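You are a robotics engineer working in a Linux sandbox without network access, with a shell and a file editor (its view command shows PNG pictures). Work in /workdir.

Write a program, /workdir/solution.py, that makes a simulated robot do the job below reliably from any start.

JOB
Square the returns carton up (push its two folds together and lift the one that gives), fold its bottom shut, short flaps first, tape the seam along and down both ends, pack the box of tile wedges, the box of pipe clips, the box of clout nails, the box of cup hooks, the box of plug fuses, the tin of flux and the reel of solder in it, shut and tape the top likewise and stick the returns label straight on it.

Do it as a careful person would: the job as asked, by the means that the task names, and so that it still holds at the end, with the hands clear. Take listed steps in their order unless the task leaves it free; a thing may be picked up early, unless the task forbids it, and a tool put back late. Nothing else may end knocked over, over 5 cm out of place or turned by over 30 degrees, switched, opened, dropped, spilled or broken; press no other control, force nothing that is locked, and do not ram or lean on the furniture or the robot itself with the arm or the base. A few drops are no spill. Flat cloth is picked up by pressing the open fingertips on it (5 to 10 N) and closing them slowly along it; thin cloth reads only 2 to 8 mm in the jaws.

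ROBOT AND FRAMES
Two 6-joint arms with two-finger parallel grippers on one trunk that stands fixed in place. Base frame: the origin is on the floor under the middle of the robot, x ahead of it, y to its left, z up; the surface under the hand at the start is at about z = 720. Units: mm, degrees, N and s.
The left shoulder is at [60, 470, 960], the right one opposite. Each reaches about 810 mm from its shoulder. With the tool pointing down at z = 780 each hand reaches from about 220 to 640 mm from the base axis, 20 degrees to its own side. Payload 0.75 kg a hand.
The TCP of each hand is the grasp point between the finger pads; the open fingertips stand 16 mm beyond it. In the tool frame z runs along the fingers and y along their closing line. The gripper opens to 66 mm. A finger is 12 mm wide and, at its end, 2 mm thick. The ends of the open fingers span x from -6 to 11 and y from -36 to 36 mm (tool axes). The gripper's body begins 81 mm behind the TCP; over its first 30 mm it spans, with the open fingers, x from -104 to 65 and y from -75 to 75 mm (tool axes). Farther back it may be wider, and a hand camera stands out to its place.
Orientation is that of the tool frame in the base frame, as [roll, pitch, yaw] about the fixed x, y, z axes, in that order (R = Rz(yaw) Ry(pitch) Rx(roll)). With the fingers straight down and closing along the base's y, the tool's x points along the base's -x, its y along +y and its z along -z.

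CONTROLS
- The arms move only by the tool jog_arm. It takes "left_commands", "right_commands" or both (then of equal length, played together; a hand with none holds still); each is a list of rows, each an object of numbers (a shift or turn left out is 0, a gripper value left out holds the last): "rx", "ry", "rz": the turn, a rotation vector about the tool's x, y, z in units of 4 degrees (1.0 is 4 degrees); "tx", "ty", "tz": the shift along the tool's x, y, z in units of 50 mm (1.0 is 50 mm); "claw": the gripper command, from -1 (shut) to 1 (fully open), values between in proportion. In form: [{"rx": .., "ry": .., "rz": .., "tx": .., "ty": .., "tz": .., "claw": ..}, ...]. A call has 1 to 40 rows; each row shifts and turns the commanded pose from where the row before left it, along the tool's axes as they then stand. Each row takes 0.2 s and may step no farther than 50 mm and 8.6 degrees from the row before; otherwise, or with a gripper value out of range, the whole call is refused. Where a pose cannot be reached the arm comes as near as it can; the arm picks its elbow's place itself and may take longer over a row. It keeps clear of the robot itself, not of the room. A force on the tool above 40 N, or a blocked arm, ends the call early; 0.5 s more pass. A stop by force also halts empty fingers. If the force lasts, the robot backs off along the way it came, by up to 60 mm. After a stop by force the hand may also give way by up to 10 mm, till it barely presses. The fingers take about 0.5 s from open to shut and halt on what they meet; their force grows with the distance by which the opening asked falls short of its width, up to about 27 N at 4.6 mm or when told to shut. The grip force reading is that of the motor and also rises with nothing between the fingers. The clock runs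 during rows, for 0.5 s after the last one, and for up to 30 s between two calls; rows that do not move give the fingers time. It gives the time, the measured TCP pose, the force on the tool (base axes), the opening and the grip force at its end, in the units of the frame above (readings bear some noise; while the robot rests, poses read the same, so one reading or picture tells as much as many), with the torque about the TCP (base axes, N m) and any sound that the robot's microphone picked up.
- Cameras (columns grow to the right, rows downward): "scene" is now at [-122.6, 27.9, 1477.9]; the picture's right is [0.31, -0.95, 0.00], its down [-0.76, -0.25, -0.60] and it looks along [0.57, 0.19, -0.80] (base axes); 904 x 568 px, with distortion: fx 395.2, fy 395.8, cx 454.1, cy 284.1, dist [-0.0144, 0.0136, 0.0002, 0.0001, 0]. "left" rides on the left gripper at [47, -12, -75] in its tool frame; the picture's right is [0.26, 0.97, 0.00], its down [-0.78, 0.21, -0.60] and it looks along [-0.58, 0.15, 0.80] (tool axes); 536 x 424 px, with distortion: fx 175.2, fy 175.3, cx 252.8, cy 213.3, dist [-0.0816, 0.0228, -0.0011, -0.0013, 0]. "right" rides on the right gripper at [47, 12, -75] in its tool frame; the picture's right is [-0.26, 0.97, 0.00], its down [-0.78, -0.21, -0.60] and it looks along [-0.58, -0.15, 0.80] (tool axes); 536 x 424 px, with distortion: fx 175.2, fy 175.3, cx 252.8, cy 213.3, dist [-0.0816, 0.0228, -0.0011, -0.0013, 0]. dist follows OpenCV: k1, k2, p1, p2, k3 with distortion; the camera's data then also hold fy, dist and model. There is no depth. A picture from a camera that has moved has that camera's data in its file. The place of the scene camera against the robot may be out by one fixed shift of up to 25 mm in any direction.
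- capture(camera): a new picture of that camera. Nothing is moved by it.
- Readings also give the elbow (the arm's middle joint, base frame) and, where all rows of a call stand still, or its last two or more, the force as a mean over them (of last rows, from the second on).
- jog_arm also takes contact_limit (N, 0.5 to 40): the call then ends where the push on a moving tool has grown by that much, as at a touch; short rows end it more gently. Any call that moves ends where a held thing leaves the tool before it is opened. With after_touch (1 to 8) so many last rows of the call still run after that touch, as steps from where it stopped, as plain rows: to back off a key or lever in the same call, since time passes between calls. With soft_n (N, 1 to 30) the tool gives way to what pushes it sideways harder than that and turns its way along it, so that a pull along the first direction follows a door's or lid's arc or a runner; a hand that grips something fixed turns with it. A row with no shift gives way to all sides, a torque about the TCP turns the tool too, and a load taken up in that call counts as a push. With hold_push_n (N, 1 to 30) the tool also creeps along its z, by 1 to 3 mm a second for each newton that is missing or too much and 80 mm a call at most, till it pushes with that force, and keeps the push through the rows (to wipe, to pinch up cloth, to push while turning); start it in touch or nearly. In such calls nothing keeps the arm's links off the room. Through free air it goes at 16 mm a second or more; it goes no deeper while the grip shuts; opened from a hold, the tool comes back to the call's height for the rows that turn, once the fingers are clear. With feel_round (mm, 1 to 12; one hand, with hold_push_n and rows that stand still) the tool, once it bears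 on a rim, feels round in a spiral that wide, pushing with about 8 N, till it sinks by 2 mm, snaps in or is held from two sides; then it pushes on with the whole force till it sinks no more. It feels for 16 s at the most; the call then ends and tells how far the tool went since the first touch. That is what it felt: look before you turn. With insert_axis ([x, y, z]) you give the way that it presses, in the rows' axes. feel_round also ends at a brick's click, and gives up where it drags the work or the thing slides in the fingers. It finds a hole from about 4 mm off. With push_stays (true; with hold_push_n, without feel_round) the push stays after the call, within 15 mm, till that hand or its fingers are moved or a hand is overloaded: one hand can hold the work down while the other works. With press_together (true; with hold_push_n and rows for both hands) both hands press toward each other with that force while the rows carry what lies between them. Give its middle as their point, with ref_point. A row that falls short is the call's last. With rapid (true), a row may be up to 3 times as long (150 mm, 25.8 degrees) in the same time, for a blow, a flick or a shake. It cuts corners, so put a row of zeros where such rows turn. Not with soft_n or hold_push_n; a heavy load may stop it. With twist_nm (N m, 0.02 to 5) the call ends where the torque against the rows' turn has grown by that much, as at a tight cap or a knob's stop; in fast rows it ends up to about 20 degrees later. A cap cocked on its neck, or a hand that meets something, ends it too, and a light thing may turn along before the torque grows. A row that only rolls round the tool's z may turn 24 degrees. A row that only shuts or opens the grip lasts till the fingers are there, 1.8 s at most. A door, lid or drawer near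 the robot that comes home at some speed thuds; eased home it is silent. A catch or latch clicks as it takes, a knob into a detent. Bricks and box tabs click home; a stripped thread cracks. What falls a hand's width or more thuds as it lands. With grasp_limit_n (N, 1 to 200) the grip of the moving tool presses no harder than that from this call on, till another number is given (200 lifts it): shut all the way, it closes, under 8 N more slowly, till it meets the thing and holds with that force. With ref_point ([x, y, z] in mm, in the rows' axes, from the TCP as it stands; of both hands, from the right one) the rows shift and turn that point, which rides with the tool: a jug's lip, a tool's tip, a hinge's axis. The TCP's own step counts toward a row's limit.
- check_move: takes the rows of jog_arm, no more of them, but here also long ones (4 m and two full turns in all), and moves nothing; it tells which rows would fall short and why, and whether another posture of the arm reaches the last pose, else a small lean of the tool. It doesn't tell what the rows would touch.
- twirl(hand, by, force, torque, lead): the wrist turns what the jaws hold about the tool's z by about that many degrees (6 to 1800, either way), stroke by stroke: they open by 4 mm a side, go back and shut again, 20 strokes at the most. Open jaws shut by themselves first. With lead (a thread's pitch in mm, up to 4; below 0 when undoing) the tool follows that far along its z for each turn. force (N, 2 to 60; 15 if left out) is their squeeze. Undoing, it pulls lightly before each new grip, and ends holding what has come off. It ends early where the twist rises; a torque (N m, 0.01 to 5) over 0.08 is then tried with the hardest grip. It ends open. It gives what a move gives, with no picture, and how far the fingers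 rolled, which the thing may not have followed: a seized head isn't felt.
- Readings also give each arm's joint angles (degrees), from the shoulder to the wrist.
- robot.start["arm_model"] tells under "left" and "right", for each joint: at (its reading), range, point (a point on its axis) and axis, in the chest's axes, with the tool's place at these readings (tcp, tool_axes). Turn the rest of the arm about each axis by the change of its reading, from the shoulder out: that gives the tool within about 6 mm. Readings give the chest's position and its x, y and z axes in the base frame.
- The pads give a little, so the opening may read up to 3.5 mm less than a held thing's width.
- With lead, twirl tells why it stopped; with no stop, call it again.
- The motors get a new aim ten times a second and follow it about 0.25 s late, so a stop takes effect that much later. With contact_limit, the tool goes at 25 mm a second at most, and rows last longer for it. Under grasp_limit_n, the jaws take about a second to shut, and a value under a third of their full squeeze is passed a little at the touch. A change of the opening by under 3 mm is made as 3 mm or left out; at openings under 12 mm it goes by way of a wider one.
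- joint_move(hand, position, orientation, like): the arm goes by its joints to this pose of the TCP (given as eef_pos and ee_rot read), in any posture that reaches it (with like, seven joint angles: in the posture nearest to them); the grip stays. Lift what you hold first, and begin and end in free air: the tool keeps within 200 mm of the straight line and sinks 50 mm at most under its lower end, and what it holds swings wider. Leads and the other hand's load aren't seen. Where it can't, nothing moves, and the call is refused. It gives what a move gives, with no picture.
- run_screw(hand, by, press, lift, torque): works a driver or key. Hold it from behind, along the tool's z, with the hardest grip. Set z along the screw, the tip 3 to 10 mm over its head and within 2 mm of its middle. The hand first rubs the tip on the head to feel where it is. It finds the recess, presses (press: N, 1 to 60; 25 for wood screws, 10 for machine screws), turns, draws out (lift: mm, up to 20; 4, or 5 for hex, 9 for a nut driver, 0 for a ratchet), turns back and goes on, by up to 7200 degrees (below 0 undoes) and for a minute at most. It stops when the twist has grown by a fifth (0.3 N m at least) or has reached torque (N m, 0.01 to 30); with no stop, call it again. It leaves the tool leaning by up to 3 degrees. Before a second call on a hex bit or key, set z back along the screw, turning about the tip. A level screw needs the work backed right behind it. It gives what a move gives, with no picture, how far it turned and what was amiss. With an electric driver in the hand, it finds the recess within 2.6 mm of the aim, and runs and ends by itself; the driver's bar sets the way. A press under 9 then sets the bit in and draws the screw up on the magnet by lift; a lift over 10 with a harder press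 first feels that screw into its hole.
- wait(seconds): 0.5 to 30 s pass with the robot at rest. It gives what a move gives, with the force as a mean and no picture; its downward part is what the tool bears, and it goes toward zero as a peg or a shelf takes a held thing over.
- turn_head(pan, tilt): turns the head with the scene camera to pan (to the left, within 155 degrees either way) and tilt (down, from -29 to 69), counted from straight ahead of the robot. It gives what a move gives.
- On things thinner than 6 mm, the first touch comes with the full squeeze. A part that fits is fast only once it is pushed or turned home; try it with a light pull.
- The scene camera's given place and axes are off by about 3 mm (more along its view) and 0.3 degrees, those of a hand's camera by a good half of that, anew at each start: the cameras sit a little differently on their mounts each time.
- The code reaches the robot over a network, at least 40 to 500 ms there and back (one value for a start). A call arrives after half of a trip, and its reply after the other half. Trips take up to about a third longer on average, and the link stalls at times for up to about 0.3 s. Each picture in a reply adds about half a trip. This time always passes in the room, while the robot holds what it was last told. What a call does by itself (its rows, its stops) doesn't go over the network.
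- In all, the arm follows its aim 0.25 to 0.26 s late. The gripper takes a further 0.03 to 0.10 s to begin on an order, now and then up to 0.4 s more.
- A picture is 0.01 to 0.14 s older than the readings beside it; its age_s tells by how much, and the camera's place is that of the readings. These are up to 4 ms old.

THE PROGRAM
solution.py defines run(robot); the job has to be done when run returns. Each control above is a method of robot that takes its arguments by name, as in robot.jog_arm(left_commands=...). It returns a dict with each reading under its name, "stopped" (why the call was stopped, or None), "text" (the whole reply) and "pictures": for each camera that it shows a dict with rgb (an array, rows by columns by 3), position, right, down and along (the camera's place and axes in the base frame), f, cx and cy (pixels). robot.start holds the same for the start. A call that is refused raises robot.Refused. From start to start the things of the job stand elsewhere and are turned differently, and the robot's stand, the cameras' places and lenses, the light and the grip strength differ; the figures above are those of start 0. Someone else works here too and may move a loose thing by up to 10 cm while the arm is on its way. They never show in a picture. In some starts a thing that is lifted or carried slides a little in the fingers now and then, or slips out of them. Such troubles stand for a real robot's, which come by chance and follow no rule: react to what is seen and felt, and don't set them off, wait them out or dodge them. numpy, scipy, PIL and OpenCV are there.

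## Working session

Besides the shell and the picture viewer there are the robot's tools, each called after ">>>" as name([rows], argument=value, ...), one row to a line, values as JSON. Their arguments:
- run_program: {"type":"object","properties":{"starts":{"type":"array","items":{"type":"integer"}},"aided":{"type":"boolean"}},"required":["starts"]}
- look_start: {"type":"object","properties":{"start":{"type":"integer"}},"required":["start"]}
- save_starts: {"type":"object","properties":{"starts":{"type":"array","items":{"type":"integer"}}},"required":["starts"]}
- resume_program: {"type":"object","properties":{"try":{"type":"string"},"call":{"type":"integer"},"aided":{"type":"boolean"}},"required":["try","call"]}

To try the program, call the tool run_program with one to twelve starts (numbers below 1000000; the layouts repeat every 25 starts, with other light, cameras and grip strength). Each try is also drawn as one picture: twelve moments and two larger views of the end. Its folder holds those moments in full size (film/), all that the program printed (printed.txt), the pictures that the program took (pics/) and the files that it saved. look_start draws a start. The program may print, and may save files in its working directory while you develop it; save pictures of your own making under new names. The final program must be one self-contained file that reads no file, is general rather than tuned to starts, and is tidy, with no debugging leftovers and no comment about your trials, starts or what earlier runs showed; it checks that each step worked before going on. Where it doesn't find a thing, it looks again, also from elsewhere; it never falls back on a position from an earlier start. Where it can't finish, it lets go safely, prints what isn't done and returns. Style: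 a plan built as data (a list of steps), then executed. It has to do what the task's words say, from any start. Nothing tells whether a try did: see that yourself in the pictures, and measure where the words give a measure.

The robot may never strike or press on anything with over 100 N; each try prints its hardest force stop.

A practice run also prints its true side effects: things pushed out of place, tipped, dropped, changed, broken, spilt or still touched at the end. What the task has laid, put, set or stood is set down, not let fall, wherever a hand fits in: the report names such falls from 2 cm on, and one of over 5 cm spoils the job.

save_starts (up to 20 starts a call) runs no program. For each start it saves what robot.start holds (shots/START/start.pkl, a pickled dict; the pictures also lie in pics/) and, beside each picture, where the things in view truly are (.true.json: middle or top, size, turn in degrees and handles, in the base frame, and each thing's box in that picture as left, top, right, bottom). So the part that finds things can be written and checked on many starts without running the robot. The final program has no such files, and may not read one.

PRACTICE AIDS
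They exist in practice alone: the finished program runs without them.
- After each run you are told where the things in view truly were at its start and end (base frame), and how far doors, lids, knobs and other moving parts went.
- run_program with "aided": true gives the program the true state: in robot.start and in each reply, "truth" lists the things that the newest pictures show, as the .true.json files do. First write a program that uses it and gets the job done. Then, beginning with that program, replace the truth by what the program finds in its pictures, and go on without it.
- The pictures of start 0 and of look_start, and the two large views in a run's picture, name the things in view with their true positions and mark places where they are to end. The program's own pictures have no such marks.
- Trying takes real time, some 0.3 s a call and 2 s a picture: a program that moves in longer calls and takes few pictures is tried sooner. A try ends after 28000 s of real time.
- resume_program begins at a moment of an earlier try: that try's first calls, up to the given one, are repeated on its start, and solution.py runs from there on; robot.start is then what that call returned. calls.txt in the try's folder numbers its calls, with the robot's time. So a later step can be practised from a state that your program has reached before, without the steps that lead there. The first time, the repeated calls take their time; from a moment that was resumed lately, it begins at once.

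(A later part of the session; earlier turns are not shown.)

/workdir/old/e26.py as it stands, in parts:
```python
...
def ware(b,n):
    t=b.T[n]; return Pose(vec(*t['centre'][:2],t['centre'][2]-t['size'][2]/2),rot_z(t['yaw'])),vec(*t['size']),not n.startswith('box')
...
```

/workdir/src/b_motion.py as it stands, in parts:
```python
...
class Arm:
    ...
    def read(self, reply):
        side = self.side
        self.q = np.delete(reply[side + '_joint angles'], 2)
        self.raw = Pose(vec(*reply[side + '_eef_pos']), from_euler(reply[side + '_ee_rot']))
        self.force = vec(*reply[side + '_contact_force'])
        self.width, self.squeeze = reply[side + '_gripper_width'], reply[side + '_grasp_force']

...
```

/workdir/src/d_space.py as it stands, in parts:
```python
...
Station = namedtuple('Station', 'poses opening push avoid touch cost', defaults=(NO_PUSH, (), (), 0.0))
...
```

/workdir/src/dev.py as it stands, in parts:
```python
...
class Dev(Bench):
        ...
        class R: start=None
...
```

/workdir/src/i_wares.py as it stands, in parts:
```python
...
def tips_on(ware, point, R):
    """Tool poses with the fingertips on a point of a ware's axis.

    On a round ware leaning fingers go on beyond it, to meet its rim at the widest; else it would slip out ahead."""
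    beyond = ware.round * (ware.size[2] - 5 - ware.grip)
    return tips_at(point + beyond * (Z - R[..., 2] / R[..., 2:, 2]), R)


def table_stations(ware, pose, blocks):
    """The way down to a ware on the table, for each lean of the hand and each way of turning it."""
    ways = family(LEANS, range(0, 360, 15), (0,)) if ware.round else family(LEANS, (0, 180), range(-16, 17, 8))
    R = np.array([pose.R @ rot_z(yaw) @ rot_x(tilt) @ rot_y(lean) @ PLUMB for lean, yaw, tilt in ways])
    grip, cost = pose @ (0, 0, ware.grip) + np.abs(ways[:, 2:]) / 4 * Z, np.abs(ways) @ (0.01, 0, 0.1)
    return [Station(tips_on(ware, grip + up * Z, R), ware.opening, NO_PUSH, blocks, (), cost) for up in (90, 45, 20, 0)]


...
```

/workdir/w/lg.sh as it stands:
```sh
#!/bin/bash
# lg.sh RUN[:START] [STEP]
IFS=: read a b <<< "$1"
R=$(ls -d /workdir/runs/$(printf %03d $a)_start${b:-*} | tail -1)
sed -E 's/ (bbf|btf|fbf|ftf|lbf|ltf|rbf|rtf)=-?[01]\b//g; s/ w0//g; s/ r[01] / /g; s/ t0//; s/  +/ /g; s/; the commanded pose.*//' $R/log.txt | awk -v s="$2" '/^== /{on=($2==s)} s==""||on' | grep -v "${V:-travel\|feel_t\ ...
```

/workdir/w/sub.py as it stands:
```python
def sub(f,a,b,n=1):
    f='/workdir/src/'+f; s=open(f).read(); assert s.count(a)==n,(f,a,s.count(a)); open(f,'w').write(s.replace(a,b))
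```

```bash
cd /workdir; V=xxxx W=150 w/lg.sh 101:149 1 | grep -v "^ \[" | awk '/nails/{f=1} f' | head -34
```

```text
 find box of clout nails 1 426,158,50 q0.69 err -3,3,-1
88 travel L 339,206,845 e -1,0,-1 F -3,2,0 w56
89 grip L 340,205,845 e 0,-1,-1 F -3,3,0 w66
91 travel L 307,470,1050 e 0,2,0 F 3,-1,1 w66
 find box of clout nails 2 426,157,50 q0.69 err -3,2,-1
92 travel R 418,151,811 e -2,3,-3 F -4,-7,2
93 drag R 351,130,814 e -2,1,1 F 2,6,-3
94 travel R 307,-465,1052 e 1,0,0 F 3,0,1
 carton 368,-33,-12 -> 368,-32,-12 0 q0.94
 find box of clout nails 1 360,138,50 q0.62 err -4,2,0
96 travel L 308,224,848 e -2,1,1 F -2,0,1 w66
98 travel L 307,466,1050 e 0,-2,0 F 4,0,1 w66
 find box of clout nails 2 360,138,50 q0.67 err -4,2,0
99 travel R 351,133,834 e -4,1,-2 F -1,-4,1
100 grip R 354,133,835 e -1,1,-1 F -3,-9,1 w61
 hand sees box of clout nails q0.62 360,138,50 -> 361,138,50 err -3,2,0
102 convey R 355,132,746 e -1,0,0 F -3,-7,2 w61
103 grip R 357,133,746 e 1,2,0 F -2,-6,3 w45
 TROUBLE stopped in row 9 (right hand): the arm was blocked
104 convey R 348,119,747 e 0,0,0 F 2,4,0 w45
!! clear the working room: stopped in row 9 (right hand): the arm was blocked
105 travel L 307,468,1053 e 0,0,2 F 0,0,-2 w66
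 TROUBLE stopped in row 6 (right hand): the arm was blocked
107 back_out R 350,117,751 e 0,0,0 F 0,1,-2 w45
108 travel L 308,469,1053 e 1,1,2 F 1,0,1 w66
 TROUBLE stopped in row 7 (right hand): the arm was blocked
110 back_out R 348,116,752 e 0,0,0 F 1,2,-2 w45
111 travel L 307,468,1051 e 0,0,0 F -1,1,-1 w66
 TROUBLE stopped in row 6 (right hand): the arm was blocked
113 back_out R 348,116,752 e 0,0,0 F 0,-3,-2 w45
114 travel L 307,468,1052 e 0,0,1 F -1,0,-1 w66
 TROUBLE stopped in row 5 (right hand): the arm was blocked
116 travel R 380,71,755 e 0,0,0 F -5,-6,-1 w45
!! clear the working room: stopped in row 5 (right hand): the arm was blocked
```

```bash
cd /workdir; python3 - <<'Q'
import glob,re,math,collections
D=collections.defaultdict(list)
for d in sorted(glob.glob('runs/08[5-9]_*')+glob.glob('runs/09*')+glob.glob('runs/10*')):
    try: L=open(d+'/log.txt').read().split('\n')
    except: continue
    for i,l in enumerate(L):
        m=re.match(r'\s+hand sees (?:box of |tin of |reel of )(\w+)',l)
        if m and i+3<len(L):
            g=re.match(r'\d+ grip ([LR]) (-?\d+),(-?\d+),(\d+)',L[i+2])
            if not g: continue
            r=math.hypot(int(g.group(2))-60,int(g.group(3))-(470 if g.group(1)=='L' else -470))
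            n=re.match(r'\d+ convey [LR] \S+ e (\S+) r\d+ F (\S+)',L[i+3])
            D[m.group(1)].append((round(r),g.group(1),'BLOCK' if 'TROUBLE' in L[i+3] else n.group(1).split(',')[2]+'/'+n.group(2).split(',')[2] if n else '?'))
for k,v in D.items(): print(k,len(v),' '.join('%d%s:%s'%x for x in sorted(v)[-9:]))
Q
```

```text
plug 40 606L:4/-3 615L:2/-4 622R:3/-4 634R:1/-3 638L:2/-2 668L:-3/-2 669L:5/-3 674L:2/-3 677L:6/-3
tile 49 611L:1/-2 613L:-1/-3 640R:3/-3 664L:7/-3 669L:11/-3 681L:-2/-4 682L:-1/-3 683L:? 684L:-1/-3
pipe 60 481L:0/-4 546L:2/-3 547L:2/-4 548L:1/-3 548L:2/-3 575L:4/-3 593L:-3/-4 598L:0/-4 602L:-1/-3
clout 43 550L:1/-5 553L:-2/-5 557L:-2/-6 572L:-1/-5 585L:-4/-5 619L:-5/-6 672R:-5/-4 672R:BLOCK 672R:BLOCK
cup 33 412L:-1/-4 439L:1/-4 443L:0/-4 455L:0/-3 459L:2/-4 525L:2/-4 526L:-4/-4 529L:0/-3 571L:-1/-4
flux 33 590L:0/-4 635L:1/-4 638L:-5/-4 640L:2/-3 668L:-2/-5 668L:1/-4 676L:5/-3 684L:2/-3 686L:5/-4
solder 36 638L:-6/-5 643L:-3/-5 661L:? 671L:-2/-5 672R:-10/-5 675R:-7/-6 675R:? 698L:-10/-5 700L:?
```

```bash
cd /workdir; python3 - <<'Q'
exec(open('/workdir/w/sub.py').read())
sub('i_wares.py','''    """The way down to a ware on the table, for each lean of the hand and each way of turning it."""
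''','''    """The way down to a ware on the table, for each lean of the hand and each way of turning it.

    For a hand that leans much the way slants too, as the shoulder cannot lift a heavy ware straight up from far off."""
''')
sub('i_wares.py','''    return [Station(tips_on(ware, grip + up * Z, R), ware.opening''','''    rise = Z - np.clip((ways[:, :1] - 20) / 25, 0, 1) * R[:, :, 2] * (X + Y)
    return [Station(tips_on(ware, grip + up * rise, R), ware.opening''')
Q
cat src/k_flaps.py
```

```text
# ---------------------------------------------------------------- folding flaps

# A crease springs back by two fifths, so a short flap is tucked far in to stay out of the long flaps' way.
TUCKED, HELD, SPRUNG = 140, 105, 53


def flap_stations(carton, flap, way, blocks, along=0, later=()):
    """Shut fingers on a flap, for each fold, reach from the crease, gap and force of a way. They end clear of later blocks.

    Fingers that push an upright flap overhang it and bear on its edge. That presses the light carton down."""
    hinge = carton.hinge(flap)
    leans, tilts, rolls = family(range(-20, 61, 10), range(-60, 61, 10), range(0, 360, 90)).T
    R = hinge.R @ np.array([rot_x(tilt) @ rot_y(lean) @ DOWN @ rot_z(roll) for lean, tilt, roll in zip(leans, tilts, rolls)])
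    stations, centring = [], 50 * (flap in LONG) * np.sin(np.radians(tilts))[:, None] * hinge.R[:, 1]
    for fold, reach, gap, force in way:
        axes, board = carton.flap(flap, fold), [carton.flap_block(flap, fold)]
        avoid = [*carton.blocks(but=[flap]), *blocks, *(board if gap > 20 else ()), *(later if fold == way[-1][0] else ())]
        aside = way[-1][0] == 0 or flap in LONG and fold == 90
        steepest = 10 * (fold > 20) if flap == RIGHT else -10
        barred = leans > steepest if force and fold < 40 else (leans < (40 if flap == LEFT else 30)) & aside
        stations.append(Station(tips_at(axes @ (4 + gap, along, reach) + centring, R), SHUT, -force * axes.R[:, 0], avoid, board,
                                np.where(barred, np.inf, np.abs(tilts) / 100 + np.minimum(rolls, 1) * (way[-1][0] == TUCKED))))
    return stations


def folding(flap, last):
    """The way of fingers that fold a flap. Where the flap comes to lie on something, they end pressing the carton down."""
    reaches, forces = {90: ((55, 55), (3, 8, 9, 18)), HELD: ((60, 30), (2, 4.5, 7, 15)), TUCKED: ((64, 45), (2, 4.5, 5, 5.5))}[last]
    folds = [*range(0, 90, 15), *(np.linspace(90, last, 4) if flap in SHORT else (82, 90))]
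    way = [(fold, np.interp(fold, (55, 100), reaches), 12 * (fold == 0), np.interp(fold, (0, 15, 82, last), forces)) for fold in folds]
    return [(0, reaches[0], gap, 0) for gap in (55, 35)] + way


def check_folded(bench, side, flap, fold):
    """Feels whether a hand has got its flap as far as it should."""
    out, _, up = bench.carton.hinge(flap).local(bench.arms[side].pose @ (TIP * Z))
    if not -16 < math.degrees(math.atan2(4 - out, up)) % 360 - fold < (12 if flap in LONG else 25):
        raise Trouble('a flap does not go down')


def check_unmoved(bench, view):
    """Fingers that went their way have folded the flaps, unless the carton has gone with them."""
    before = bench.carton.pose
    bench.follow_carton(view)
    if norm(bench.carton.pose.p - before.p) > 30:
        raise Trouble('the carton has slid away from the fingers')


def fold_short_flaps(bench, last, along=0, later=()):
    """Tucks the near flap in and folds the far one, and holds them till their creases have set. Returns the hands' paths.

    Hands that sink between the long flaps sway a little, to slip off an edge that they may have met."""
    carton = bench.carton
    paths = with_room(bench, lambda blocks: bench.plan_both(
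        flap_stations(carton, NEAR, folding(NEAR, TUCKED), blocks),
        flap_stations(carton, FAR, folding(FAR, last), blocks, along, later), turn=15))
    bench.reach_for(*paths)
    bench.tread(paths, 1, -2, 6)
    bench.follow(6, **{path.side: [moved(path.side, path.knots[-3:-2], sway * carton.pose.R[:, 1])[0] for sway in (11, -11, 0)]
                       for path in paths[:1 + (last == TUCKED)]})
    bench.tread(paths, -2, None, 6)
    check_folded(bench, 'left', NEAR, TUCKED)
    check_folded(bench, 'right', FAR, last)
    bench.call('wait', seconds=26)
    return paths


def sweep(carton, flap):
    return [carton.flap_block(flap, fold) for fold in range(15, 91, 15)]


def fold_long_flap(bench, side, flap, places, later=()):
    """Folds a long flap at the first of some places along it where the hand has room. Returns the hand's path."""
    for along in places:
        with suppress(OutOfReach):
            path = bench.plan(side, flap_stations(bench.carton, flap, folding(flap, 90), bench.things(), along, later), turn=15)
            break
    else:
        raise OutOfReach(f'the {side} hand cannot get at its long flap')
    bench.reach_for(path)
    bench.tread([path], 1, None, 6)
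    check_folded(bench, side, flap, 90)
    return path


def fold_long_flaps(bench, places, way_out):
    """The left hand folds its flap and holds the carton by it. The right one then takes a way out and folds the other."""
    carton = bench.carton
    carton.folds.update(dict.fromkeys(SHORT, 90))
    left = fold_long_flap(bench, 'left', LEFT, places, sweep(carton, RIGHT))
    carton.folds[LEFT] = 90
    check_unmoved(bench, bench.capture('scene'))
    carton.folds[LEFT] = SPRUNG
    bench.follow(10, right=way_out)
    right = fold_long_flap(bench, 'right', RIGHT, (0, 25))
    carton.folds[RIGHT] = SPRUNG
    bench.call('wait', seconds=25)
    for path in (right, left):
        bench.retreat(path)
        bench.rest(path.side)
    check_unmoved(bench, bench.look())


def sight_flaps(bench):
    """Notes which of the long flaps have kept a fold."""
    carton, view = bench.carton, bench.look()
    seen = max((bench.sight_carton(view, shape=shape) for shape in family((0, SPRUNG), (0, SPRUNG))), key=lambda f: f.weight)
    carton.pose = seen.pose
    carton.folds.update({flap: SPRUNG * (fold > 25) for flap, fold in zip(LONG, seen.shape)})


def fold_bottom(bench):
    """The empty carton needs a finger behind it while the first long flap is pushed."""
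    carton = bench.carton
    if carton.folds[NEAR]:
        sight_flaps(bench)
    keep_site(bench, 0)
    if not carton.folds[NEAR]:
        bench.retreat(*fold_short_flaps(bench, TUCKED))
        carton.folds.update(dict.fromkeys(SHORT, 90))
        check_unmoved(bench, bench.look())
    backing = bench.plan('right', flap_stations(carton, RIGHT, [(0, 30, gap, 0) for gap in (45, 22, -1)], bench.things()))
    bench.reach_for(backing)
    bench.tread([backing], 1, None, 6)
    fold_long_flaps(bench, (0,), backing.knots[::-1])


def fold_top(bench):
    """Over the wares only the near short flap can be tucked in; the far one is held down till a long flap covers it.

    That flap is pushed close to the hold, or the carton would swing round it."""
    carton, way_out = bench.carton, []
    if carton.folds[NEAR]:
        sight_flaps(bench)
    keep_site(bench, 2)
    if not carton.folds[LEFT] and not carton.folds[RIGHT]:
        near, far = fold_short_flaps(bench, HELD, -35, sweep(carton, LEFT))
        bench.retreat(near)
        way_out = slack(far.knots[-1:])
        for shift in ((0, 0, 35), (-5, 10, 25), (-5, 10, 30), (0, 10, 30)):
            way_out += moved('right', way_out[-1:], carton.pose.R @ shift)
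    fold_long_flaps(bench, (-45, -30, -15, 0), way_out)


def check_flaps(bench):
    sight_flaps(bench)
    if not all(bench.carton.folds.values()):
        raise Trouble('a long flap has not kept its fold')


# ---------------------------------------------------------------- moving the carton between both hands

def squeezing_paths(bench, blocks, height, start, way, force):
    """Open fingertips press on both long walls and take the axes between them from a start along a way."""
    hull = bench.carton.hull()
    moments = [(start, 35, 0), (start, 10, 0), *((axes, 0, force) for axes in (start, *way)), (way[-1], 10, 0), (way[-1], 35, 0)]
    slopes, rolls = family(range(-50, 51, 10), (0, 180)).T

    def stations(s):
        R = np.array([rot_x(s * slope) @ frame(-s * Y, y=X) @ rot_z(roll) for slope, roll in zip(slopes, rolls)])
        return [Station(axes @ tips_at((0, s * (HALF_WIDTH + 2 + gap), 0), R), OPEN, -s * push * axes.R[:, 1], blocks + [TOP],
                        [Block(axes.ahead(hull.half[2] - height), hull.half)], np.abs(slopes) / 60)
                for axes, gap, push in moments]

    return bench.plan_both(stations(-1), stations(1), turn=26 if len(way) > 4 else None)


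def turn_over(bench):
    carton, site, height = bench.carton, work_sites(bench)[1], 105

    def paths_for(blocks):
        start, end = carton.pose.shifted(height * Z), site.shifted((carton.top - height) * Z)
        plans = []
        for sense in (1, -1):
            way = [start.shifted(up * Z) for up in (40, 80)]
            way += [carton.pose.toward(site, angle / 180) @ Pose(215 * Z, rot_y(sense * angle)) for angle in range(0, 181, 15)]
            way += [end @ Pose(up * Z, rot_y(180)) for up in (90, 50, 15, -2)]
            with suppress(OutOfReach):
                plans.append(squeezing_paths(bench, blocks, height, start, way, 12))
        if not plans:
            raise OutOfReach('the hands cannot turn the carton over')
        return min(plans, key=lambda paths: sum(path.cost for path in paths))

    if carton.top == UPRIGHT:
        return keep_site(bench, 1)
    bench.review()
    make_room(bench, ground(Carton(site, UPRIGHT).body(), 15))
    paths = with_room(bench, paths_for)
    bench.reach_for(*paths)
    bench.tread(paths, 1, None, 10, 4)
    bench.carton = Carton(site, UPRIGHT)
    bench.reserved = joined(ground(bench.carton.body(), 35), *(ground(box, 45) for box in bench.gun.blocks()))


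def draw(bench, goal):
    """Draws the open carton along its seam, with the fingertips inside its far wall."""
    start = bench.carton.pose
    leans, tilts, rolls = family(range(25, 51, 5), range(-24, 25, 8), (0, 180)).T
    R = np.array([rot_x(tilt) @ rot_y(lean) @ PLUMB @ rot_z(roll) for lean, tilt, roll in zip(leans, tilts, rolls)])
    way = [(-85, 215, 0), (-85, 150, 0), (-98, 86, 0), (-114, 86, 6)]
    stations = []
    for pose, (x, z, force) in zip([start] * 4 + [goal] * 4, way + way[::-1]):
        there = Carton(pose, UPRIGHT)
        avoid = [there.flap_block(flap) for flap in (NEAR, *LONG)] if force else there.blocks()
        stations.append(Station(pose @ tips_at((x, 0, z), R), 40, -force * pose.R[:, 0], avoid + bench.things(), there.blocks(),
                                np.abs(tilts) / 30))
    side = min(SIDES, key=lambda side: bench.rate(side, stations).min())
    path = bench.plan(side, stations)
    bench.reach_for(path)
    bench.tread([path], 1, None, 8)
    bench.carton.pose = goal
    bench.follow_carton(bench.look())


def slide(bench, site):
    """Slides the carton between both hands. Bottom up and empty, a firm squeeze would skew it; full, it slips lengthwise."""
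    carton = bench.carton
    height, force = (75, 14) if carton.top == UPRIGHT else (120, 4)
    make_room(bench, joined(*(ground(Carton(carton.pose.toward(site, f), UPRIGHT).body(), 5) for f in (0.5, 1))))
    along = carton.pose.local(site.p)[0]
    if along < -20 and carton.top == UPRIGHT and not any(carton.folds.values()):
        with suppress(OutOfReach):
            draw(bench, carton.pose @ slid(along, 0, 0))
    start, end = carton.pose.shifted(height * Z), site.shifted(height * Z)
    paths = with_room(bench, lambda blocks: squeezing_paths(bench, blocks, height, start, [start.toward(end, 0.5), end], force))
    bench.reach_for(*paths)
    bench.tread(paths, 1, None, 8, 4)
    carton.pose = site


def off_site(bench, number, leeway):
    site, pose = work_sites(bench)[number], bench.carton.pose
    return norm(site.p - pose.p) > leeway or site.angle_to(pose) > leeway / 3


def keep_site(bench, number, *things):
    """Looks at the table, and slides the carton to one of its sites unless it stands there."""
    bench.review(*things)
    if off_site(bench, number, 27):
        slide(bench, work_sites(bench)[number])
        bench.review(*things)


def check_site(bench, number):
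    bench.review()
    if off_site(bench, number, 45):
        raise Trouble('the carton does not stand where it should')
```

```bash
cd /workdir; W=150 w/lg.sh 101:147 16 | head -50;  W=150 w/lg.sh 102:141 5 | head -12
```

```text
== 16 fold the top shut n=422 t=1243 cpu=87
 [423s] C 458,16,772 y-28 t90 bw=92
 carton 417,-59,152 -> 417,-60,152 q0.91
428 fold_short_flaps L 356,-19,832 e 8,5,6 F 7,-8,4 R 466,-125,821 e -15,9,-15 r2 F -8,-2,3
429 fold_short_flaps L 349,-19,823 e 1,4,-3 F -3,6,6
430 fold_short_flaps L 341,-15,806 e 3,2,3 F 7,-8,0 R 470,-129,819 e -14,6,-11 r2 F -10,0,10
432 fold_top L 260,24,902 e 1,1,4 F 3,-8,-1
434 fold_long_flap L 488,-5,799 e 19,35,-41 r5 F -4,10,2
!! fold the top shut: a flap does not go down
 [439s] C 443,-27,772 y-24 t90 bw=90 rtf=75
 carton 417,-60,152 -> 406,-105,156 7,-2 q0.81
 carton 417,-60,152 -> 406,-105,156 7,57 q0.72
 carton 417,-60,152 -> 408,-100,159 9,-8 q0.73
 carton 417,-60,152 -> 406,-103,157 44,55 q0.63
 [440s] C 443,-27,772 y-24 t90 bw=90 rtf=75
 carton 406,-105,156 -> 403,-107,158 q0.70
 carton 406,-105,156 -> 404,-109,159 q0.71
 carton 406,-105,156 -> 403,-108,159 q0.71
 carton 406,-105,156 -> 402,-108,159 q0.70
 carton 406,-105,156 -> 264,-175,134 q0.08
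445 slide L 476,68,804 e 1,3,-1 F 4,-2,-2 w66 R 344,-177,797 e -2,1,-4 F 1,1,-3 w66
 [448s] C 466,13,772 y-29 t90 bw=90
 carton 412,-55,152 -> 420,-64,153 q0.75
453 fold_short_flaps L 356,-27,839 e 8,0,14 r3 F 6,-8,22 R 472,-128,822 e -13,8,-14 r2 F -6,0,3
454 fold_short_flaps L 350,-31,838 e 2,-3,13 r3 F 0,2,16
455 fold_short_flaps L 334,-37,833 e -6,-14,29 r5 F -3,1,26 R 476,-131,820 e -13,6,-11 r2 F -11,-2,10
!! fold the top shut: a flap does not go down
 [461s] C 466,13,772 y-29 t90 bw=90
 carton 420,-64,153 -> 421,-62,152 7,0 q0.85
 carton 420,-64,153 -> 423,-62,152 7,59 q0.78
 carton 420,-64,153 -> 424,-61,152 63,-1 q0.80
 carton 420,-64,153 -> 424,-61,152 53,63 q0.71
 [462s] C 466,13,772 y-29 t90 bw=90
 carton 421,-62,152 -> 421,-64,154 q0.75
465 fold_short_flaps L 352,-31,839 e 4,-3,13 r3 F 5,-8,22 R 475,-128,822 e -12,8,-14 r2 F -7,-1,3
466 fold_short_flaps L 346,-33,838 e -2,-5,13 r3 F -2,1,18
467 fold_short_flaps L 333,-38,832 e -7,-13,29 r5 F -1,-1,28 R 477,-130,819 e -13,8,-12 r2 F -11,-1,11
!! fold the top shut: a flap does not go down
 [473s] C 466,13,772 y-29 t90 bw=90
 carton 421,-64,154 -> 422,-61,152 7,0 q0.87
 carton 421,-64,154 -> 422,-62,152 6,60 q0.79
 carton 421,-64,154 -> 422,-60,152 61,0 q0.80
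 carton 421,-64,154 -> 423,-60,153 56,60 q0.70
 [474s] C 466,13,772 y-29 t90 bw=90
 carton 422,-61,152 -> 420,-64,154 q0.77
477 fold_short_flaps L 352,-32,838 e 3,-4,13 r3 F 4,-8,21 R 474,-129,820 e -12,7,-15 r2 F -7,-2,3
478 fold_short_flaps L 347,-34,838 e -1,-5,13 r3 F -1,1,18
479 fold_short_flaps L 335,-25,799 e -5,-1,-4 F -1,4,2 R 476,-130,819 e -14,7,-11 r2 F -11,-2,12
481 fold_top L 263,18,903 e 2,3,4 F 3,-6,0
483 fold_long_flap L 476,-43,839 e 4,-1,0 r2 F 2,-4,17
== 5 fold the bottom shut n=125 t=348 cpu=48
 [126s] C 443,20,856 y162 t90 bw=91
 carton 417,-63,163 -> 418,-63,162 q0.86
131 fold_short_flaps L 334,-34,893 e -5,4,-16 r2 F 4,-7,1 R 489,-87,911 e -1,-1,2 F -2,0,10
132 fold_short_flaps L 335,-37,900 e -4,2,-9 F -3,5,-1 R 493,-89,913 e 3,-3,3 F 6,6,9
133 fold_short_flaps L 317,-41,882 e -15,-5,-6 r2 F -1,5,0 R 519,-99,910 e 17,-10,23 r3 F 1,0,19
!! fold the bottom shut: a flap does not go down
!! FAILED at 5
```

```bash
cd /workdir; wc -l src/*.py
```

```text
   208 src/a_geom.py
   253 src/b_motion.py
   198 src/c_sight.py
   270 src/d_space.py
    95 src/dev.py
    58 src/e_carton.py
    88 src/f_looks.py
   196 src/g_eyes.py
   265 src/h_bench.py
   319 src/i_wares.py
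   277 src/j_tube.py
   249 src/k_flaps.py
   210 src/l_tape.py
   110 src/m_label.py
    96 src/z_plan.py
  2892 total
```

```bash
cd /workdir; cat src/l_tape.py
```

```text
# ---------------------------------------------------------------- taping

def gun_grip(lean):
    """The tool in the gun's axes. Lifted, the gun sinks till its handle bears on the hand."""
    return tips_at((60, 0, 7), rot_y(-lean) @ DOWN)


ROLLER, GUN_HOLD = vec(235.3, -33.5, GUN_LIFT), gun_grip(36)
GUN_BALLS = np.array([[u, 0, 0, 17] for u in range(-50, 80, 20)]
                     + [[133 + 29 * c, 25 + 29 * s, 0, 25] for c, s in map(cos_sin, range(0, 360, 30))]
                     + [[u, v, w, 12] for u, v in ((190, -15), (205, -15), (235, -33)) for w in (-17, 0, 17)], float)
GUN_LOAD = Load(np.column_stack([GUN_HOLD.local(GUN_BALLS[:, :3] + GUN_LIFT * Z), GUN_BALLS[:, 3]]), 4.5,
                GUN_HOLD.local((130, 10, GUN_LIFT)), GUN_HOLD.local(ROLLER), GUN_HOLD.R.T @ Z)
# The knots of the tape's way at which the roller meets the far wall, holds the flaps and meets the near wall.
ON_FAR_WALL, HOLDING, ON_NEAR_WALL = 2, 22, 44


def roller_station(carton, blocks, x, z, slopes, like=None, push=(0, 0), facing=(0, 0), sway=(0,)):
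    """The gun with its roller on the seam's line, z above the top, and its nose down by one of some slopes.

    The roller is cocked against the way that the card faces, so that the push holds the handle against the hand."""
    slopes, rolls, yaws = family(slopes, sway, sway).T
    cock = from_rotvec(6 * vec(facing[1], 0, -facing[0]))
    R = cock @ np.array([rot_z(yaw) @ rot_x(roll) @ rot_y(-slope) @ frame(Y, x=-X) for slope, roll, yaw in zip(slopes, rolls, yaws)])
    cost = (np.abs(rolls) + np.abs(yaws)) / 6 + (np.abs(slopes - like) / 20 if like else 0)
    return Station(carton.pose @ Pose(vec(x, 0, carton.top + z) - R @ ROLLER, R) @ GUN_HOLD, SHUT,
                   carton.pose.R @ vec(push[0], 0, push[1]), blocks, [carton.body()], cost)


def tape_stations(carton, blocks):
    """Up the far wall, along the top, down the near wall, and there the blade tipped into the tape.

    The wrist has to pass its straight posture, which it does with the roller just off the top's far end."""
    at, steep, sloping, flat = partial(roller_station, carton, blocks), range(70, 96, 5), range(42, 83, 4), range(14, 71, 4)
    start, end = (46, 54) if carton.top == BOTTOM_UP else (43, 48)
    way = [at(-136 - gap, -start, steep[2:], 88, (force, 0)) for gap, force in ((25, 0), (8, 0), (0, 6))]
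    way += [at(-136, -down, steep[2:], 85, (6, 0)) for down in (30, 15, 5)]
    way += [at(-124 - 12 * c, 12 * s, steep, 80, (3, -2 * s), (-c * s, s)) for c, s in map(cos_sin, (0, 30, 60, 90))]
    way += [at(-114, 12, steep, 75, (1.5, -5), (0, 1))] + [at(-114, 21, sloping, 55, sway=range(-8, 9, 4))] * 7
    way += [at(x, 12, sloping, 60, (1.5, -min(9, (x + 132) / 4.5)), (0, 1)) for x in range(-114, 127, 12)]
    way += [at(x, z, flat, like, push, cos_sin(facing)) for x, z, like, push, facing in (
        (136, 12, 50, (2, -4), 90), (148, 10, 40, (3, -1), 70), (150, 5, 30, (2, -1), 45), (150, -2, 16, (2, -2), 20),
        (140, -8, 16, (0, -2), 0), (137, -13, 16, (-7, -2), 0), (137, -30, 16, (-7, -2), 0), (137, -end, 16, (-7, -2), 0),
        (137, -end, 26, (-7, -2), 0), (137, -end, 34, (-7, -2), 0))]
    for slope in (42, 50, 56, 61):
        c, s = cos_sin(slope)
        way.append(at(125 + max(12, 24.5 * s - 11 * c), -end, (slope,), None, (-5, 0), ((61 - slope) / 25, 0)))
    return way + [at(x, z, (58,)) for x, z in ((145, -end), (178, -end), (180, 40))]


def straddle_stations(carton, blocks):
    """The open left jaws press both long flaps shut, far enough from the near end to keep the carton from tipping."""
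    leans, yaws, rolls = family(range(30, 61, 10), range(-30, 1, 10), (0, 180)).T
    R = carton.pose.R @ np.array([rot_z(yaw) @ rot_y(lean) @ DOWN @ rot_z(roll) for lean, yaw, roll in zip(leans, yaws, rolls)])
    return [Station(tips_at(carton.pose @ (62, 0, carton.top + up), R), OPEN, -force * Z, blocks, carton.walls(), np.abs(yaws) / 60)
            for up, force in ((80, 0), (44, 2), (20, 14), (3, 14))]


def steady_stations(carton, blocks):
    """The shut left fingertips hold the carton down beside the seam."""
    leans, yaws, rolls = family((30, 45, 60), range(-120, -29, 30), (0, 180)).T
    R = carton.pose.R @ np.array([rot_z(yaw) @ rot_y(lean) @ DOWN @ rot_z(roll) for lean, yaw, roll in zip(leans, yaws, rolls)])
    return [Station(tips_at(carton.pose @ (-20, -68, carton.top + up), R), SHUT, -force * Z, blocks, carton.walls(),
                    np.abs(leans - 50) / 40 + np.abs(yaws + 90) / 60) for up, force in ((65, 0), (8, 0), (3, 14))]


def take_gun(bench):
    """Just above the handle the hand sees too little of the gun to place it, so it looks from farther off first."""
    gun, arm = bench.gun, bench.right
    gun.pose = bench.confirm(gun, bench.peek('right', gun.pose @ gun.middle, Z / 2))
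    heights = (70, 50, 30, 15, 0)
    down = bench.plan('right', [swivelled(gun.pose @ gun_grip(34), up * Z, 50, bench.things(gun)) for up in heights])
    bench.reach_for(down)
    bench.confirm(gun, bench.capture('right'))
    bench.tread([down], 1, None, 12)
    bench.grip(right=SHUT)
    if not 16 < arm.width < 27:
        raise Trouble('the grip has missed the tape gun')
    arm.load, arm.held = GUN_LOAD, Held(gun, bench.gun_home @ GUN_HOLD, bench.gun_home, arm.width)
    gun.pose = None
    lift = [moved('right', [Knot(knot.q)], up * (RISE - Z))[0] for knot, up in zip(down.knots, heights)]
    bench.follow(12, right=lift[::-1])


def roller_miss(bench, axis):
    """How far along an axis the roller is beyond where it should be."""
    return (bench.right.pose @ GUN_LOAD.point - bench.right.goal @ GUN_LOAD.point) @ axis


def gun_offset(view, arm):
    """How far to the side of where it should be the roller is, going by the roll in a picture of the upright gun."""
    offsets = np.arange(-50, 51)
    samples = Samples(view, arm.pose @ GUN_HOLD.inverse() @ family(offsets + GUN_LIFT, (-29,), range(115, 150, 2))[:, ::-1])
    tints = np.clip(samples.red - samples.blue, 0.5, 1.1).reshape(len(offsets), -1).mean(1)
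    bands = np.convolve(tints, np.ones(49) / 49, 'same')
    if bands.max() < 0.95:
        raise Trouble('the tape gun does not sit in the hand as it should')
    return 1.3 * np.average(offsets, weights=np.maximum(bands - bands.max() + 0.04, 0))


def bear(bench, knots, axis):
    """Goes on along an axis till the roller bears there as hard as the first knot asks. Returns the knots shifted by that."""
    for _ in range(3):
        miss = roller_miss(bench, axis)
        if abs(miss) < 3:
            break
        knots = moved('right', knots, 0.8 * np.clip(miss, -8, 10) * axis)
        bench.follow(5, 3, right=knots[:1])
        if miss < 0:
            break
    return knots


def start_tape(bench, run):
    """Lays the tape up the far wall and on to the top. Returns the rest of the way.

    The gun gives in the jaws, the more the weaker their grip, so the hand goes on till the tape is heard to take."""
    seam, across, _ = bench.carton.pose.R.T
    knots = moved('right', run.knots, -(gun_offset(bench.capture('scene'), bench.right) + roller_miss(bench, across)) * across)
    inward, shift, bench.heard = seam + 0.17 * Z, 0, ''
    bench.follow(5, 3, right=knots[1:ON_FAR_WALL + 1])
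    while 'rip' not in bench.heard and shift < 110 - 2.5 * bench.right.squeeze:
        shift += 6
        bench.follow(5, 3, right=moved('right', [knots[ON_FAR_WALL]], shift * inward))
    shifts = [shift + more for more in (5, 9, 12, 12)] + [share * (shift + 12) for share in (0.9, 0.7, 0.5, 0.3, 0.15)]
    climb = [moved('right', [knot], by * inward)[0] for knot, by in zip(knots[ON_FAR_WALL:], shifts)]
    bench.follow(5, 3, right=climb + knots[ON_FAR_WALL + len(climb):HOLDING + 1])
    if 'rip' not in bench.heard or roller_miss(bench, seam) < -12:
        raise Trouble('the tape has not come on to the top')
    return knots[HOLDING:]


def end_tape(bench, knots):
    """Lays the tape along the top and down the near wall, and cuts it."""
    seam, wall = bench.carton.pose.R[:, 0], ON_NEAR_WALL - HOLDING
    bench.follow(6, 3, right=knots[1:wall + 1])
    knots = bear(bench, knots[wall:], -seam)
    bench.follow(5, 3, right=knots[1:2])
    bench.follow(5, 3, right=bear(bench, knots[1:], -seam)[1:])


def tape(bench):
    carton = bench.carton
    keep_site(bench, 0 if carton.top == BOTTOM_UP else 2, bench.gun)
    blocks = bench.things(bench.gun)
    run = bench.plan('right', tape_stations(carton, blocks), turn=11, beside=[None], load=GUN_LOAD)
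    first, second = (bench.swept('right', knots, GUN_LOAD) for knots in (run.knots[:HOLDING + 1], run.knots[HOLDING:]))
    press = bench.plan('left', straddle_stations(carton, blocks), beside=[None, None, None, first])
    steady = bench.plan('left', steady_stations(carton, blocks), beside=[second])
    folds = dict(carton.folds)
    bench.reach_for(press)
    bench.tread([press], 1, None, 8)
    carton.folds.update(dict.fromkeys(LONG, 90))
    try:
        take_gun(bench)
        bench.reach_for(run)
        knots = start_tape(bench, run)
    finally:
        carton.folds = folds
    for way in (bench.left.goal, bench.left.goal.shifted(40 * Z),
                Way(bench.left.goal.shifted(carton.pose.R @ (55, -70, 50)), SHUT)):
        bench.move(left=way)
    bench.approach(steady, [*blocks, carton.body()])
    bench.tread([steady], 1, None, 8)
    end_tape(bench, knots)
    bench.retreat(steady)
    bench.rest('left')
    put_back(bench, 'right')


def tape_cover(view, carton, points):
    """The share of some points on the seam's line at which the picture is more orange than to both sides of them."""
    def tint(offsets):
        samples = Samples(view, carton.pose @ (points[:, None] + np.array(offsets)[:, None] * Y + carton.top * Z))
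        return np.median(samples.red - samples.blue, 1)

    return np.mean(tint(range(-12, 13, 4)) > np.maximum(tint(range(-66, -37, 4)), tint(range(38, 67, 4))) + 0.1)


def check_tape(bench):
    carton, view = bench.carton, bench.look()
    carton.folds.update(dict.fromkeys(LONG, 90))
    bench.follow_carton(view)
    if tape_cover(view, carton, family(range(-114, 115, 4), (0,), (0,))) < 0.95:
        carton.folds.update(dict.fromkeys(LONG, SPRUNG))
        raise Trouble('the tape does not cover the seam')
    near, far = (family((x,), (0,), range(-54, -7, 3)) for x in (HALF_LENGTH + 2, -HALF_LENGTH - 2))
    tape_cover(view, carton, near)
    tape_cover(bench.peek('right', carton.pose @ (-HALF_LENGTH, 0, carton.top - 30), -carton.pose.R[:, 0]), carton, far)


def gun_misplaced(bench):
    gun = bench.gun
    return norm(gun.pose @ gun.middle - bench.gun_home @ gun.middle) > 28 or gun.pose.angle_to(bench.gun_home) > 16


def settle_gun(bench):
    """Sets the gun in its place once more if it has come to lie off it."""
    bench.find_again(bench.gun, bench.look())
    if gun_misplaced(bench):
        take_gun(bench)
        put_back(bench, 'right')


def check_gun(bench):
    bench.find_again(bench.gun, bench.look())
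    if gun_misplaced(bench):
        raise Trouble('the tape gun is not back in its place')
```

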